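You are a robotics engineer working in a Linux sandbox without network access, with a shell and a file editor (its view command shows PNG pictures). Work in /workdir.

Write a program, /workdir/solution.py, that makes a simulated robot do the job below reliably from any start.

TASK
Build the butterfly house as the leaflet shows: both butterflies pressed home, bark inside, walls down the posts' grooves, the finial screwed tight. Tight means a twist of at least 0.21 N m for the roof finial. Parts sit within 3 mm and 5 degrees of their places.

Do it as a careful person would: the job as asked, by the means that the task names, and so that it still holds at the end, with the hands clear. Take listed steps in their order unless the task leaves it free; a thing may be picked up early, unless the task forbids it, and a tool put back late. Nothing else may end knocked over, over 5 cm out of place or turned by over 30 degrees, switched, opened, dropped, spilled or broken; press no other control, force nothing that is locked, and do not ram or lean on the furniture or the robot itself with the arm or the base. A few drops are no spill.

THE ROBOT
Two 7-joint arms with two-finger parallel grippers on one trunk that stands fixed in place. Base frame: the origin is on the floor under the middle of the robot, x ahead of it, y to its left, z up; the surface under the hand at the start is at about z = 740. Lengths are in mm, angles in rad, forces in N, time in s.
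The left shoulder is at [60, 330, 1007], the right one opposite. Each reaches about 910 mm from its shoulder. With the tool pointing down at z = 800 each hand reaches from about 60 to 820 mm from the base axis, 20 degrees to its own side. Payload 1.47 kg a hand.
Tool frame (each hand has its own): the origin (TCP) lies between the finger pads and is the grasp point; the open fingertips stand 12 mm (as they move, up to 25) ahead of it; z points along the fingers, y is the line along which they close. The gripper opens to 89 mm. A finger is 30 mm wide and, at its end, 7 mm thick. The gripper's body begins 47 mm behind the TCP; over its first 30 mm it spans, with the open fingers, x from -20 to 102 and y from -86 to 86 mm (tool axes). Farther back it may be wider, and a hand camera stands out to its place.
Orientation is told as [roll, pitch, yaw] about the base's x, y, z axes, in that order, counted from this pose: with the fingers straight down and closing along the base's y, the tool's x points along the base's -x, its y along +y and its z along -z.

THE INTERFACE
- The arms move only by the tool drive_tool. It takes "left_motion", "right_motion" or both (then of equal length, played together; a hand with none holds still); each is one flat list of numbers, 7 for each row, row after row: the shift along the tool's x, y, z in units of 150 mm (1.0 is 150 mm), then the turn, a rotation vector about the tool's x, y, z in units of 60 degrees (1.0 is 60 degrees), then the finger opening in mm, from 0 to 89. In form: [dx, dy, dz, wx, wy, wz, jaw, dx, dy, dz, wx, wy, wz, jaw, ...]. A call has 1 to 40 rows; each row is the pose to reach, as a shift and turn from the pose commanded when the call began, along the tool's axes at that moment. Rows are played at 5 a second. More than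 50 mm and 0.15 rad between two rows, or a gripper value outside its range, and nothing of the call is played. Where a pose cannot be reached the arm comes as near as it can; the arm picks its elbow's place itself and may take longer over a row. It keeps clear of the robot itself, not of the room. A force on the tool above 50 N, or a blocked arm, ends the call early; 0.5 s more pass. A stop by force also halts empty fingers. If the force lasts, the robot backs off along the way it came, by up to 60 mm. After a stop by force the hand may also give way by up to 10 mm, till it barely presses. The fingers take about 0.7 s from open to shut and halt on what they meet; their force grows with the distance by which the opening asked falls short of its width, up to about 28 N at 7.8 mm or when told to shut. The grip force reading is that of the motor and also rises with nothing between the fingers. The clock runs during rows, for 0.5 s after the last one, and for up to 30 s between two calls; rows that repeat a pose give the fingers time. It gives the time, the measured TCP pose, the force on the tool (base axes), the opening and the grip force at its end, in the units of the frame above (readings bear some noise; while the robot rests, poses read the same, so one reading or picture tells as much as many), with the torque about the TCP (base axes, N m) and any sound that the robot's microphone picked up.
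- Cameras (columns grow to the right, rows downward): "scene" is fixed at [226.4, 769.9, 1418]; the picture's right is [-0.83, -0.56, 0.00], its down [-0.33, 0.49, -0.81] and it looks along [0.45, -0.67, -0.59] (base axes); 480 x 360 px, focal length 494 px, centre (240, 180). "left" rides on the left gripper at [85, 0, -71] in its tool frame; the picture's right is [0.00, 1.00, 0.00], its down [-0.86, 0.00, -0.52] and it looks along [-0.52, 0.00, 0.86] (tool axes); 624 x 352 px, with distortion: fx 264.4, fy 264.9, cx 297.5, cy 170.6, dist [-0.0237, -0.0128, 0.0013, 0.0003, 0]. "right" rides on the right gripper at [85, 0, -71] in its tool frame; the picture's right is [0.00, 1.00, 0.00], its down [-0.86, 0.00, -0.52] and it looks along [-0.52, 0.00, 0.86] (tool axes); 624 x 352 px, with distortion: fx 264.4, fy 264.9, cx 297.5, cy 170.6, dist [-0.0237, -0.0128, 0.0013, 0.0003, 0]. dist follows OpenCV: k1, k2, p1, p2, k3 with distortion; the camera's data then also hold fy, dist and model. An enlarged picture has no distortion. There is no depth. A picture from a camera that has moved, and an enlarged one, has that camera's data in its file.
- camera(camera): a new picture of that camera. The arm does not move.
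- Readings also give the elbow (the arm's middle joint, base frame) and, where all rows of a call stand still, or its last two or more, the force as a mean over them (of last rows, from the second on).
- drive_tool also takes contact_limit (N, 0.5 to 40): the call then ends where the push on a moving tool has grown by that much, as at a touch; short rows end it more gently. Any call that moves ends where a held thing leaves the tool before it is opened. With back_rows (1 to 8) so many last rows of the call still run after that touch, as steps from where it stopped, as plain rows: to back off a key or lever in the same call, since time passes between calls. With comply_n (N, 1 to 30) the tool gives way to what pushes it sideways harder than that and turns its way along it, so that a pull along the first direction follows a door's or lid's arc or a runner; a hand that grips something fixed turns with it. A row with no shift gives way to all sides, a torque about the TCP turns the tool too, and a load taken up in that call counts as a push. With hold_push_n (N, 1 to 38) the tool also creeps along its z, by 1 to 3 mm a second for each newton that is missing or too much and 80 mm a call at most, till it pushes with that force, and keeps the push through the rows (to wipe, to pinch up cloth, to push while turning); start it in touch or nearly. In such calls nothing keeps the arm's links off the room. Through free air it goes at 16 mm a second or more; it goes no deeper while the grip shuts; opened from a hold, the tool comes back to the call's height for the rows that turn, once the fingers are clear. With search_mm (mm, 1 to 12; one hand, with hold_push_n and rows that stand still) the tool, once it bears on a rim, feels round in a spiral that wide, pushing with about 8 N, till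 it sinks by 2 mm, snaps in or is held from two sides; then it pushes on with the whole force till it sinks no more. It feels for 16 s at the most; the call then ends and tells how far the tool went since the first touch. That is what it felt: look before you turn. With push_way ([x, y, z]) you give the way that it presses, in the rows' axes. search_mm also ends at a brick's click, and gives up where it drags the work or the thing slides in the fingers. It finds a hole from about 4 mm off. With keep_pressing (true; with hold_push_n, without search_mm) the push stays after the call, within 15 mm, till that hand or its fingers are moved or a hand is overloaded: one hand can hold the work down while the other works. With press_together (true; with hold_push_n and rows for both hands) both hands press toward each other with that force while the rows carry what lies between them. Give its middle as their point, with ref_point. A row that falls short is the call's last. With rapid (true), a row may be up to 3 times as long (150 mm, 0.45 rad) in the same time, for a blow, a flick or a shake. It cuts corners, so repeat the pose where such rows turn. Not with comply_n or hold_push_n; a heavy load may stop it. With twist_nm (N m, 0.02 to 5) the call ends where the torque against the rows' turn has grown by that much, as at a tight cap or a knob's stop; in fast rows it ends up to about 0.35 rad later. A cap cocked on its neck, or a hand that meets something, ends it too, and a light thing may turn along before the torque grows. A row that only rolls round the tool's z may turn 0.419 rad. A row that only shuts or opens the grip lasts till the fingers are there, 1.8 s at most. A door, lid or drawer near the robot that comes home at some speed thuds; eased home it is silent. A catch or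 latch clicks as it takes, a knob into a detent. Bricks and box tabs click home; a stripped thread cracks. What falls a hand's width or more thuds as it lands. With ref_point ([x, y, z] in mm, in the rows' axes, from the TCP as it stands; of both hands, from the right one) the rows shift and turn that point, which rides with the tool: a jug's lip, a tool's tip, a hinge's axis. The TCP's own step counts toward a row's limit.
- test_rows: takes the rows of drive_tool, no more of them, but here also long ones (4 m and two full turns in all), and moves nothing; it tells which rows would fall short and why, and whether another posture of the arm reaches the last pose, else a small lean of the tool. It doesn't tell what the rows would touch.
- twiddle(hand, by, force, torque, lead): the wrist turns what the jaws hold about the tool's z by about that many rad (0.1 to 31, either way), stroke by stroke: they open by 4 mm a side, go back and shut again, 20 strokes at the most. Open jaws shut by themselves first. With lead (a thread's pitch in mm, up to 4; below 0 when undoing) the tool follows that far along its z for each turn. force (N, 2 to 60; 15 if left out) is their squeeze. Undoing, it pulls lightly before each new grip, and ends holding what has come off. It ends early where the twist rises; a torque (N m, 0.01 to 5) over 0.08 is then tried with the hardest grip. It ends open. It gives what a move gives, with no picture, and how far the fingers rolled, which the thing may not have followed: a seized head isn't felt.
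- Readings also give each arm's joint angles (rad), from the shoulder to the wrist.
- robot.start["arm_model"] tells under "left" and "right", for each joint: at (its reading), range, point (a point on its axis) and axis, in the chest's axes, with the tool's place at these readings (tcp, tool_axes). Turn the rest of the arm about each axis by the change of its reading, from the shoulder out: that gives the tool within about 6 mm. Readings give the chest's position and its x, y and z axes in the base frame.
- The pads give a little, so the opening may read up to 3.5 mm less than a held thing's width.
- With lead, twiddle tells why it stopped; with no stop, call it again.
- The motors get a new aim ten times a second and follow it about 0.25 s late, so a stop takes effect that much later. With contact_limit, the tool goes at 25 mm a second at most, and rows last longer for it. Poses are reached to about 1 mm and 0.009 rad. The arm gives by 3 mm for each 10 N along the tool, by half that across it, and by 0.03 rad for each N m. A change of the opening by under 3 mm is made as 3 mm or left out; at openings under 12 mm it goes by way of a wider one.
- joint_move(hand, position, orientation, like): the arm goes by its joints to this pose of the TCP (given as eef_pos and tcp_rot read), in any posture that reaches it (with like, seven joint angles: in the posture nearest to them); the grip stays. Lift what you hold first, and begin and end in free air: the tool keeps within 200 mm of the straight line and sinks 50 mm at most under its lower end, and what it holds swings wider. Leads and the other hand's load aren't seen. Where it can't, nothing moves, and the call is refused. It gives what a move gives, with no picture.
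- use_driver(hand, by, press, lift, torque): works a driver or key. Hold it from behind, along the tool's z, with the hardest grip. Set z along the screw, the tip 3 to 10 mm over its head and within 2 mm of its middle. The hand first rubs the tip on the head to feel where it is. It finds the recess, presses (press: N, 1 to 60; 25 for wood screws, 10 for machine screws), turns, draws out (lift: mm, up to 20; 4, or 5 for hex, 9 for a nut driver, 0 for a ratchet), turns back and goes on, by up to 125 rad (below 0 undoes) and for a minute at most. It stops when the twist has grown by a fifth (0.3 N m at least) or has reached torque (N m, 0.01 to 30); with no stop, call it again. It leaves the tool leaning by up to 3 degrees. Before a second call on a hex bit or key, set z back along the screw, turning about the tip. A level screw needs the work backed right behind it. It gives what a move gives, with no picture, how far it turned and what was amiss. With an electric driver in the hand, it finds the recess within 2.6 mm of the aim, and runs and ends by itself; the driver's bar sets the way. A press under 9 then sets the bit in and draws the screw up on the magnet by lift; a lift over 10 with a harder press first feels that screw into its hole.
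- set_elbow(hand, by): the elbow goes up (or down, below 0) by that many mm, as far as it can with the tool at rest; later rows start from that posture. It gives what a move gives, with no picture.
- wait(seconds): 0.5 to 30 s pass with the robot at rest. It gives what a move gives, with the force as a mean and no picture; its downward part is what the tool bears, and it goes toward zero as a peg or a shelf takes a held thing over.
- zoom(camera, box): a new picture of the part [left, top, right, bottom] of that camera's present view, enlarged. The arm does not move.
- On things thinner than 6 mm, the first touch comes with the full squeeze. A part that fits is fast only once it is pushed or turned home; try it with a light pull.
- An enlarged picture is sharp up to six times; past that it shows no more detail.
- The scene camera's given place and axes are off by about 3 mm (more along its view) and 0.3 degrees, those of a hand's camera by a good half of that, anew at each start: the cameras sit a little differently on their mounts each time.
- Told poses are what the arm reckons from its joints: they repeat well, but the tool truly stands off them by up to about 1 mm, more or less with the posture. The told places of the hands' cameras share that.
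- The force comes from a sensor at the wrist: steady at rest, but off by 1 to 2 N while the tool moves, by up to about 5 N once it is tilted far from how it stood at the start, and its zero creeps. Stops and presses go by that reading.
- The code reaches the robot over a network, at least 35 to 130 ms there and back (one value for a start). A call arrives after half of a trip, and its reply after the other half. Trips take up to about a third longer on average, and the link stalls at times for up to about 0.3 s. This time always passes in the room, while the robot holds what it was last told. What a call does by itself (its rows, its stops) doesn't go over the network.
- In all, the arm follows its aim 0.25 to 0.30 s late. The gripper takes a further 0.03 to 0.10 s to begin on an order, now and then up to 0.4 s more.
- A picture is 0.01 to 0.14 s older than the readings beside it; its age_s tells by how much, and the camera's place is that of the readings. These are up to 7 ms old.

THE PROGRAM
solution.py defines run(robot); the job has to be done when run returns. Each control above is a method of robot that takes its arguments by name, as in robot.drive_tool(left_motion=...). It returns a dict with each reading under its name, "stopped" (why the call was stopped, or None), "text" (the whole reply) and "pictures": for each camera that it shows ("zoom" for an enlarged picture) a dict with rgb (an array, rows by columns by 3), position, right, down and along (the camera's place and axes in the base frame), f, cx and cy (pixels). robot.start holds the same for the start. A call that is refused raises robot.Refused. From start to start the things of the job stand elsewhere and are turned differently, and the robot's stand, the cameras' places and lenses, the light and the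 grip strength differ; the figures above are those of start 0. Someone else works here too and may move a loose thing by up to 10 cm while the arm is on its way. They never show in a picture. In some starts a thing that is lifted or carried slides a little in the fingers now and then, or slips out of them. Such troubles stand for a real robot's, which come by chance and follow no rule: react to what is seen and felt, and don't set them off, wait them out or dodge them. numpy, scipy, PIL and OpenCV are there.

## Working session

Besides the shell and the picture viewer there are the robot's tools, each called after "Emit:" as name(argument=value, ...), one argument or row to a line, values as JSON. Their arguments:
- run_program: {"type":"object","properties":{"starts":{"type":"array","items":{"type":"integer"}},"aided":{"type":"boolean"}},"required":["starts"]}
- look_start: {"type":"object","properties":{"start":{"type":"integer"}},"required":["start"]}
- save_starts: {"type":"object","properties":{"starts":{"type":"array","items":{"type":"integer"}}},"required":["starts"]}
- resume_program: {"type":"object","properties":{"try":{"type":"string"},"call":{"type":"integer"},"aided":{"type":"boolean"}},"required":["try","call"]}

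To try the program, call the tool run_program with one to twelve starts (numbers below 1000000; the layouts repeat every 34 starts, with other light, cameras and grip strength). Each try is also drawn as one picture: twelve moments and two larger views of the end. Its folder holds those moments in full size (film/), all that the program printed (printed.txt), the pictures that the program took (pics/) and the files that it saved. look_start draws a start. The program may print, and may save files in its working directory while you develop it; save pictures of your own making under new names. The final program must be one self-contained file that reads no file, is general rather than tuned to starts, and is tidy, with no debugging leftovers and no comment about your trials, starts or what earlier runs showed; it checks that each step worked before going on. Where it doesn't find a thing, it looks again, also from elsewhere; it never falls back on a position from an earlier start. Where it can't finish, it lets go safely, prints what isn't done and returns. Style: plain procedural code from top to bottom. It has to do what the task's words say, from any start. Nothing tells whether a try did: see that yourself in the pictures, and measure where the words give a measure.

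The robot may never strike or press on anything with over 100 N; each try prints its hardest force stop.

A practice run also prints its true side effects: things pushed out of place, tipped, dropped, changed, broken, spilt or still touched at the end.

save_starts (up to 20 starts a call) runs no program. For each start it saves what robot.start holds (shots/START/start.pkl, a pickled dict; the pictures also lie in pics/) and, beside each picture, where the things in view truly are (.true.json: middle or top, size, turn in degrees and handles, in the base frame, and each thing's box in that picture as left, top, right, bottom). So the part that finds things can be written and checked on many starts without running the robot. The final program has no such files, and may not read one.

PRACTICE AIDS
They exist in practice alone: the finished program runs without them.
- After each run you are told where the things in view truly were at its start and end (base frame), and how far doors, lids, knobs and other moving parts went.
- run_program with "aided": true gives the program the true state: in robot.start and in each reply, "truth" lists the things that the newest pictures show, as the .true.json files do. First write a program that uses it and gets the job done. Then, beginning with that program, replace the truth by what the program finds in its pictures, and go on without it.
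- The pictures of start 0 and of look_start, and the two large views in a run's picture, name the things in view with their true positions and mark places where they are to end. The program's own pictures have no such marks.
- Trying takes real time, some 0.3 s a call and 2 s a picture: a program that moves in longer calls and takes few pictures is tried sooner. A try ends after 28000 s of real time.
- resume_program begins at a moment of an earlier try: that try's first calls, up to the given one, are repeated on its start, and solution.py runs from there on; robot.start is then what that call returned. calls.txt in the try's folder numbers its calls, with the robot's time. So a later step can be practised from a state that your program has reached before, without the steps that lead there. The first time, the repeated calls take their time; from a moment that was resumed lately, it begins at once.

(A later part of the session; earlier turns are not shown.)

View /workdir/tmp/a.png

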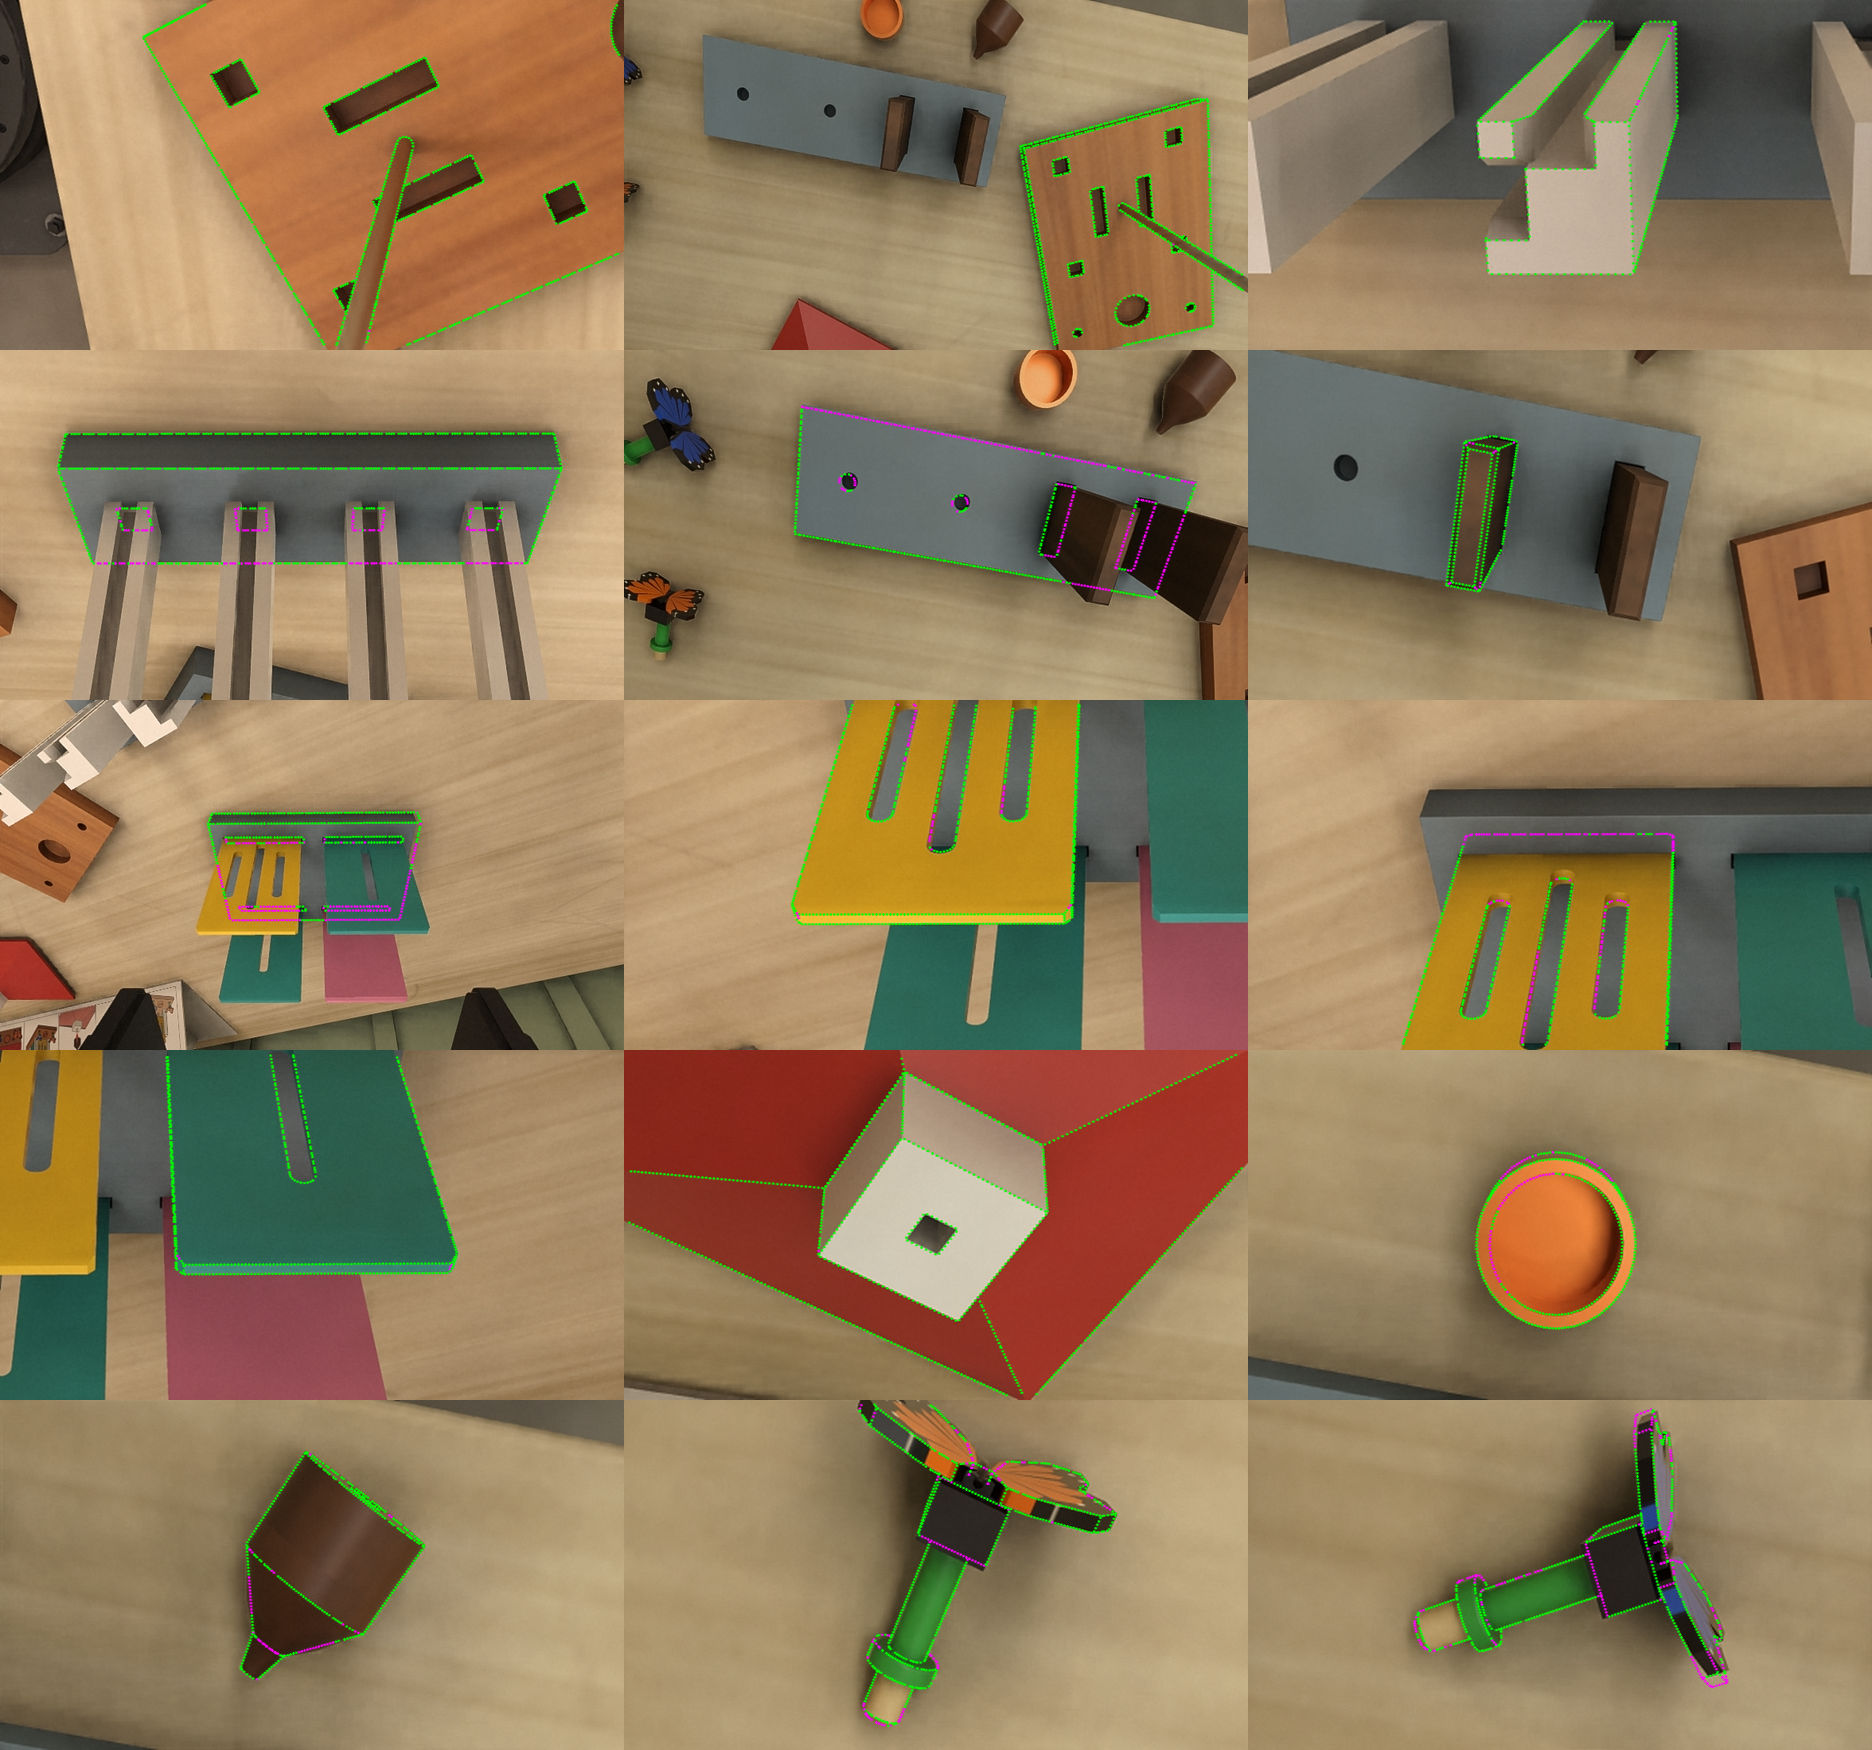

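```bash
cd /workdir; ls -la . src runs; cat src/a_shapes.py
```

```text
.:
total 84
drwxr-xr-x  9 agent agent 4096 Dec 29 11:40 .
drwxr-xr-x 22 root  root  4096 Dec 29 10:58 ..
drwxr-xr-x  2 agent agent 4096 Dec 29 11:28 __pycache__
-rw-r--r--  1 agent agent 3743 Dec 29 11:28 base.py
-rw-r--r--  1 agent agent  990 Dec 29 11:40 dev.py
-rw-r--r--  1 agent agent 2679 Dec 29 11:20 kin.py
-rw-r--r--  1 agent agent  703 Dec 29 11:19 kin0.py
-rw-r--r--  1 agent agent 1438 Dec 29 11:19 lay.py
-rw-r--r--  1 agent agent  766 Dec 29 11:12 mont.py
-rw-r--r--  1 agent agent 1178 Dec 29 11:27 ortho.py
drwxr-xr-x  2 agent agent 4096 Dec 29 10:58 pics
-rw-r--r--  1 agent agent 1283 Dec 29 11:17 probe.py
drwxr-xr-x  8 agent agent 4096 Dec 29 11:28 runs
drwxr-xr-x 36 agent agent 4096 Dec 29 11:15 shots
-rw-r--r--  1 agent agent 2615 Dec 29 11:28 solution.py
drwxr-xr-x  2 agent agent 4096 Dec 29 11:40 src
drwxr-xr-x  3 agent agent 4096 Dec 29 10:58 start0
-rw-r--r--  1 agent agent 1582 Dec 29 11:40 t1.py
drwxr-xr-x  2 agent agent 4096 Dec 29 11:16 tmp
-rw-r--r--  1 agent agent  914 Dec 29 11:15 truths.py

runs:
total 32
drwxr-xr-x 8 agent agent 4096 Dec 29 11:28 .
drwxr-xr-x 9 agent agent 4096 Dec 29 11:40 ..
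drwxr-xr-x 3 agent agent 4096 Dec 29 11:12 002_start1
drwxr-xr-x 4 agent agent 4096 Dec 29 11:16 004_start9
drwxr-xr-x 4 agent agent 4096 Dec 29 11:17 005_start9
drwxr-xr-x 4 agent agent 4096 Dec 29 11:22 006_start0
drwxr-xr-x 4 agent agent 4096 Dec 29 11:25 007_start0
drwxr-xr-x 4 agent agent 4096 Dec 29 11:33 008_start0

src:
total 32
drwxr-xr-x 2 agent agent 4096 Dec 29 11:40 .
drwxr-xr-x 9 agent agent 4096 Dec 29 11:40 ..
-rw-r--r-- 1 agent agent 9785 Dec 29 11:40 a_shapes.py
-rw-r--r-- 1 agent agent 9520 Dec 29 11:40 c_fit.py
"""Builds the butterfly house that the leaflet shows.

Lengths are in mm. A pose is a 4 x 4 matrix. Every thing is modelled by convex solids; the same
models serve to find it in pictures and to keep the arms clear of it.
"""
import itertools

import cv2
import numpy as np
from scipy.spatial import ConvexHull
from scipy.spatial.transform import Rotation

DEG = np.pi / 180
X, Y, Z = np.eye(3)
HANDS = ("left", "right")
RNG = np.random.default_rng(0)


# ---------------------------------------------------------------- poses

def pose(place=(0, 0, 0), turn=None):
    T = np.eye(4)
    T[:3, 3] = place
    if turn is not None:
        T[:3, :3] = turn
    return T


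def rot(vector):
    return Rotation.from_rotvec(vector).as_matrix()


def rotvec(R):
    return Rotation.from_matrix(R[:3, :3]).as_rotvec()


def yawed(degrees, place=(0, 0, 0)):
    return pose(place, rot(Z * degrees * DEG))


def inv(T):
    return pose(-T[:3, :3].T @ T[:3, 3], T[:3, :3].T)


def at(T, points):
    return np.asarray(points, float) @ T[:3, :3].T + T[:3, 3]


def shifted(T, by):
    return pose(T[:3, 3] + by, T[:3, :3])


def turned(T, vector, about):
    R = rot(vector)
    return pose(about - R @ about, R) @ T


def norm(v):
    return np.linalg.norm(v, axis=-1)


def unit(v):
    return v / np.maximum(norm(v), 1e-9)[..., None]


def apart(A, B):
    """Distance and angle (degrees) between two poses."""
    return norm(A[:3, 3] - B[:3, 3]), norm(rotvec(inv(A) @ B)) / DEG


# ---------------------------------------------------------------- shapes

def solid(points, colour=None):
    """A convex solid: its face planes, triangles and creases."""
    points = np.array(points, float)
    hull = ConvexHull(points)
    normals = hull.equations[:, :3]
    creases = [(*points[np.delete(hull.simplices[i], k)], normals[i], normals[j])
               for i, others in enumerate(hull.neighbors) for k, j in enumerate(others)
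               if i < j and normals[i] @ normals[j] < 0.99999]
    first = np.unique(hull.equations.round(4) + 0.0, axis=0, return_index=True)[1]
    return dict(points=points, colour=colour, planes=hull.equations[first], normals=normals,
                triangles=points[hull.simplices], creases=creases, low=points.min(0), high=points.max(0))


def box(xs, ys, zs, colour=None):
    return solid(list(itertools.product(xs, ys, zs)), colour)


def taper(levels, colour=None, centre=(0, 0)):
    """A stack of rectangles, each given as (z, half length, half width)."""
    return solid([(centre[0] + i * a, centre[1] + j * b, z)
                  for z, a, b in levels for i in (-1, 1) for j in (-1, 1)], colour)


def lathe(levels, colour=None, centre=(0, 0), sides=24):
    """A stack of circles, each given as (z, radius)."""
    angles = np.arange(sides) * 2 * np.pi / sides
    grow = 1 / np.cos(np.pi / sides / 1.25)
    return solid([(centre[0] + grow * r * np.cos(a), centre[1] + grow * r * np.sin(a), z)
                  for z, r in levels for a in angles], colour)


def outside(piece, points):
    """How far points lie outside a solid (below zero: inside)."""
    return (points @ piece["planes"][:, :3].T + piece["planes"][:, 3]).max(-1)


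def filled(solids, cuts, points):
    full = np.any([outside(s, points) < 0 for s in solids], axis=0)
    return full & ~np.any([outside(c, points) < 0.01 for c in cuts], axis=0) if cuts else full


def shape(solids, cuts=(), step=1.0):
    """A thing's model: solids less cuts, with points along its edges and points on its skin."""
    rows = []
    for piece in list(solids) + list(cuts):
        for a, b, n1, n2 in piece["creases"]:
            count = max(1, round(norm(b - a) / step))
            rows += [(a + (b - a) * (k + 0.5) / count, (b - a) / count, n1, n2) for k in range(count)]
    point, along, n1, n2 = np.array(rows).transpose(1, 0, 2)
    angles = (np.arange(16) + 0.37) * np.pi / 8
    ring = n1[:, None] * np.cos(angles)[:, None] + np.cross(unit(along), n1)[:, None] * np.sin(angles)[:, None]
    share = filled(solids, cuts, point[:, None] + 0.2 * ring).mean(1)
    smooth = (n1 * n2).sum(1) > np.cos(24 * DEG)
    keep = (share > 0) & (share < 1) & (smooth | (share != 0.5))
    triangles = np.concatenate([s["triangles"] for s in solids])
    areas = norm(np.cross(triangles[:, 1] - triangles[:, 0], triangles[:, 2] - triangles[:, 0])) / 2
    pick = RNG.choice(len(areas), 1500, p=areas / areas.sum())
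    skin = (triangles[pick] * RNG.dirichlet([1, 1, 1], len(pick))[..., None]).sum(1)
    normal = np.concatenate([s["normals"] for s in solids])[pick]
    colour = np.array([s["colour"] for s in solids for _ in s["triangles"]])[pick]
    bare = filled(solids, cuts, skin - 0.1 * normal) & ~filled(solids, (), skin + 0.1 * normal)
    corners = np.concatenate([s["points"] for s in solids])
    return dict(solids=solids, edge=point[keep], along=along[keep], n1=n1[keep], n2=n2[keep], smooth=smooth[keep],
                skin=skin[bare], normal=normal[bare], colour=colour[bare], area=areas.sum() * bare.mean(),
                corners=corners, middle=(corners.min(0) + corners.max(0)) / 2, size=norm(np.ptp(corners, axis=0)))


def slot(x, y, length, width, zs):
    return box((x - length / 2, x + length / 2), (y - width / 2, y + width / 2), zs)


def floor_shape():
    cuts = [slot(x, y, 12.6, 12.6, (8, 20)) for x in (-45, 45) for y in (-45, 45)]
    cuts += [slot(x, 0, 11, 41, (10, 20)) for x in (-19, 19)]
    cuts += [lathe([(8, r), (20, r)], centre=c) for r, c in ((15.5, (0, -98)), (4.2, (-52, -108)), (4.2, (52, -108)))]
    return shape([box((-72, 72), (-132, 66), (0, 20), "cedar"), lathe([(20, 3), (244, 3)], "cedar", sides=16)], cuts)


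def post_shape():
    grooves = [[(x, y * w, z) for x in (4, 10) for y in (-1, 1) for z, w in levels]
               for levels in (((11, 3.5), (155, 3.5)), ((155, 3.5), (161, 5.4)))]
    cuts = [solid(np.array(g)[:, order]) for g in grooves for order in ([0, 1, 2], [1, 0, 2])]
    return shape([taper([(11, 10, 10), (161, 10, 10)], "ivory"),
                  taper([(0, 3.5, 3.5), (3, 6, 6), (11, 6, 6)], "ivory")], cuts)


def wall_shape(colour, openings):
    cuts = [solid([(x + 4 * np.cos(a), y, 78 + (half - 4) * np.sign(np.sin(a)) + 4 * np.sin(a))
                   for a in np.arange(7.5, 360, 15) * DEG for y in (-3, 3)]) for x, half in openings]
    return shape([taper([(0, 38, 2), (3, 40, 3), (146, 40, 3), (149, 38, 2)], colour)], cuts)


def butterfly_shape(colour):
    fore = [(2, 0), (18, 1), (24.8, 16), (22, 20), (10, 15.5), (5, 11)]
    hind = [(2, 0), (18, 1), (20, -5), (18.5, -12.3), (12.2, -17), (4.5, -12)]
    wings = [solid([(side * x, y, z + 0.26 * x) for x, y in outline for z in (49.6, 52.8)], colour)
             for outline in (fore, hind) for side in (-1, 1)]
    return shape([lathe([(0, 3), (1.2, 4), (11, 4)], "pine", sides=16), lathe([(11, 7), (15, 7)], "green", sides=16),
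                  lathe([(15, 4), (40, 4)], "green", sides=16), box((-7, 7), (-12, 12), (40, 51), "black")] + wings,
                 step=0.6)


def rack_shape(length, width, height, cuts):
    return shape([taper([(0, length / 2, width / 2), (height, length / 2, width / 2)], "slate")], cuts)


POST_SEATS = (-75, -25, 25, 75)
WALL_SEATS = ((-52, -50), (52, -50), (-52, 50), (52, 50))
BARK_SEATS = (-91, -41)
STEM_SEATS = (19, 87)
SHAPES = {
    "floor": floor_shape(),
    "post": post_shape(),
    "back wall": wall_shape("pink", []),
    "side wall": wall_shape("teal", [(0, 38)]),
    "front wall": wall_shape("yellow", [(-21, 32), (0, 46), (21, 32)]),
    "bark": shape([taper([(0, 18.5, 3.5), (2.5, 20, 5), (122.5, 20, 5), (125, 18.5, 3.5)], "bark")]),
    "roof": shape([taper([(6, 74, 74), (10, 74, 74), (47, 16, 16)], "red"), taper([(47, 16, 16), (69, 16, 16)], "ivory"),
                   taper([(0, 64, 64), (6, 64, 64)], "ivory")], [slot(0, 0, 7.4, 7.4, (47, 69))]),
    "cup": shape([lathe([(0, 15), (28, 15)], "copper", sides=32)], [lathe([(4, 12.5), (28, 12.5)], sides=32)], 0.6),
    "finial": shape([lathe([(0, 14.3), (20, 14.3), (33, 3.8)], "walnut", sides=32),
                     lathe([(33, 3.8), (40, 2)], "walnut", sides=16)], [lathe([(0, 3.5), (12, 3.5)])], 0.6),
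    "orange butterfly": butterfly_shape("orange"),
    "blue butterfly": butterfly_shape("blue"),
    "post rack": rack_shape(200, 56, 20, [slot(x, 0, 13, 13, (8, 20)) for x in POST_SEATS]),
    "wall rack": rack_shape(216, 140, 20, [slot(x, y, 82, 7, (6, 20)) for x, y in WALL_SEATS]),
    "bark rack": rack_shape(232, 70, 18, [slot(x, 0, 11.5, 41.5, (8, 18)) for x in BARK_SEATS]
                            + [lathe([(6, 4.7), (18, 4.7)], centre=(x, 0)) for x in STEM_SEATS]),
}


def tip_reach(gap):
    """How far the fingertips stand ahead of the TCP at this opening."""
    return np.sqrt(52 ** 2 - (gap / 2 - 9) ** 2) - 26.5


def finger_solids(gap):
    """Pads, their backs and the linkage, in the tool's frame."""
    half, tip = gap / 2, tip_reach(gap)
    elbow = [np.interp(gap, (0, 10, 30, 60, 89), v) for v in ((52, 57.5, 66, 77.5, 86), (-39.5, -42, -49, -58, -71))]
    pieces = [[(x, half + y, tip + z) for x, z in ((-16, -42), (16, -42), (-16, -3), (16, -3), (-13, 0), (13, 0))
               for y in (0, 6.6)],
              [(x, half + y, tip + z) for x, z in ((-8.5, -42), (8.5, -42), (-8.5, -15), (8.5, -15), (-4, -10.3), (4, -10.3))
               for y in (6.6, 13.4)],
              [(x, y, z) for x in (-15, 15) for y, z in ((half + 2, tip - 42), (half + 16, tip - 42), (10, -55), (40, -55))],
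              [(x, y, z) for x in (-8, 8) for y, z in ((half + 16, tip - 42), (elbow[0], elbow[1] + 4),
                                                       (elbow[0], elbow[1] - 4), (40, elbow[1] - 26))]]
    return [solid(np.array(p) * (1, side, 1), "black") for p in pieces for side in (-1, 1)]
```

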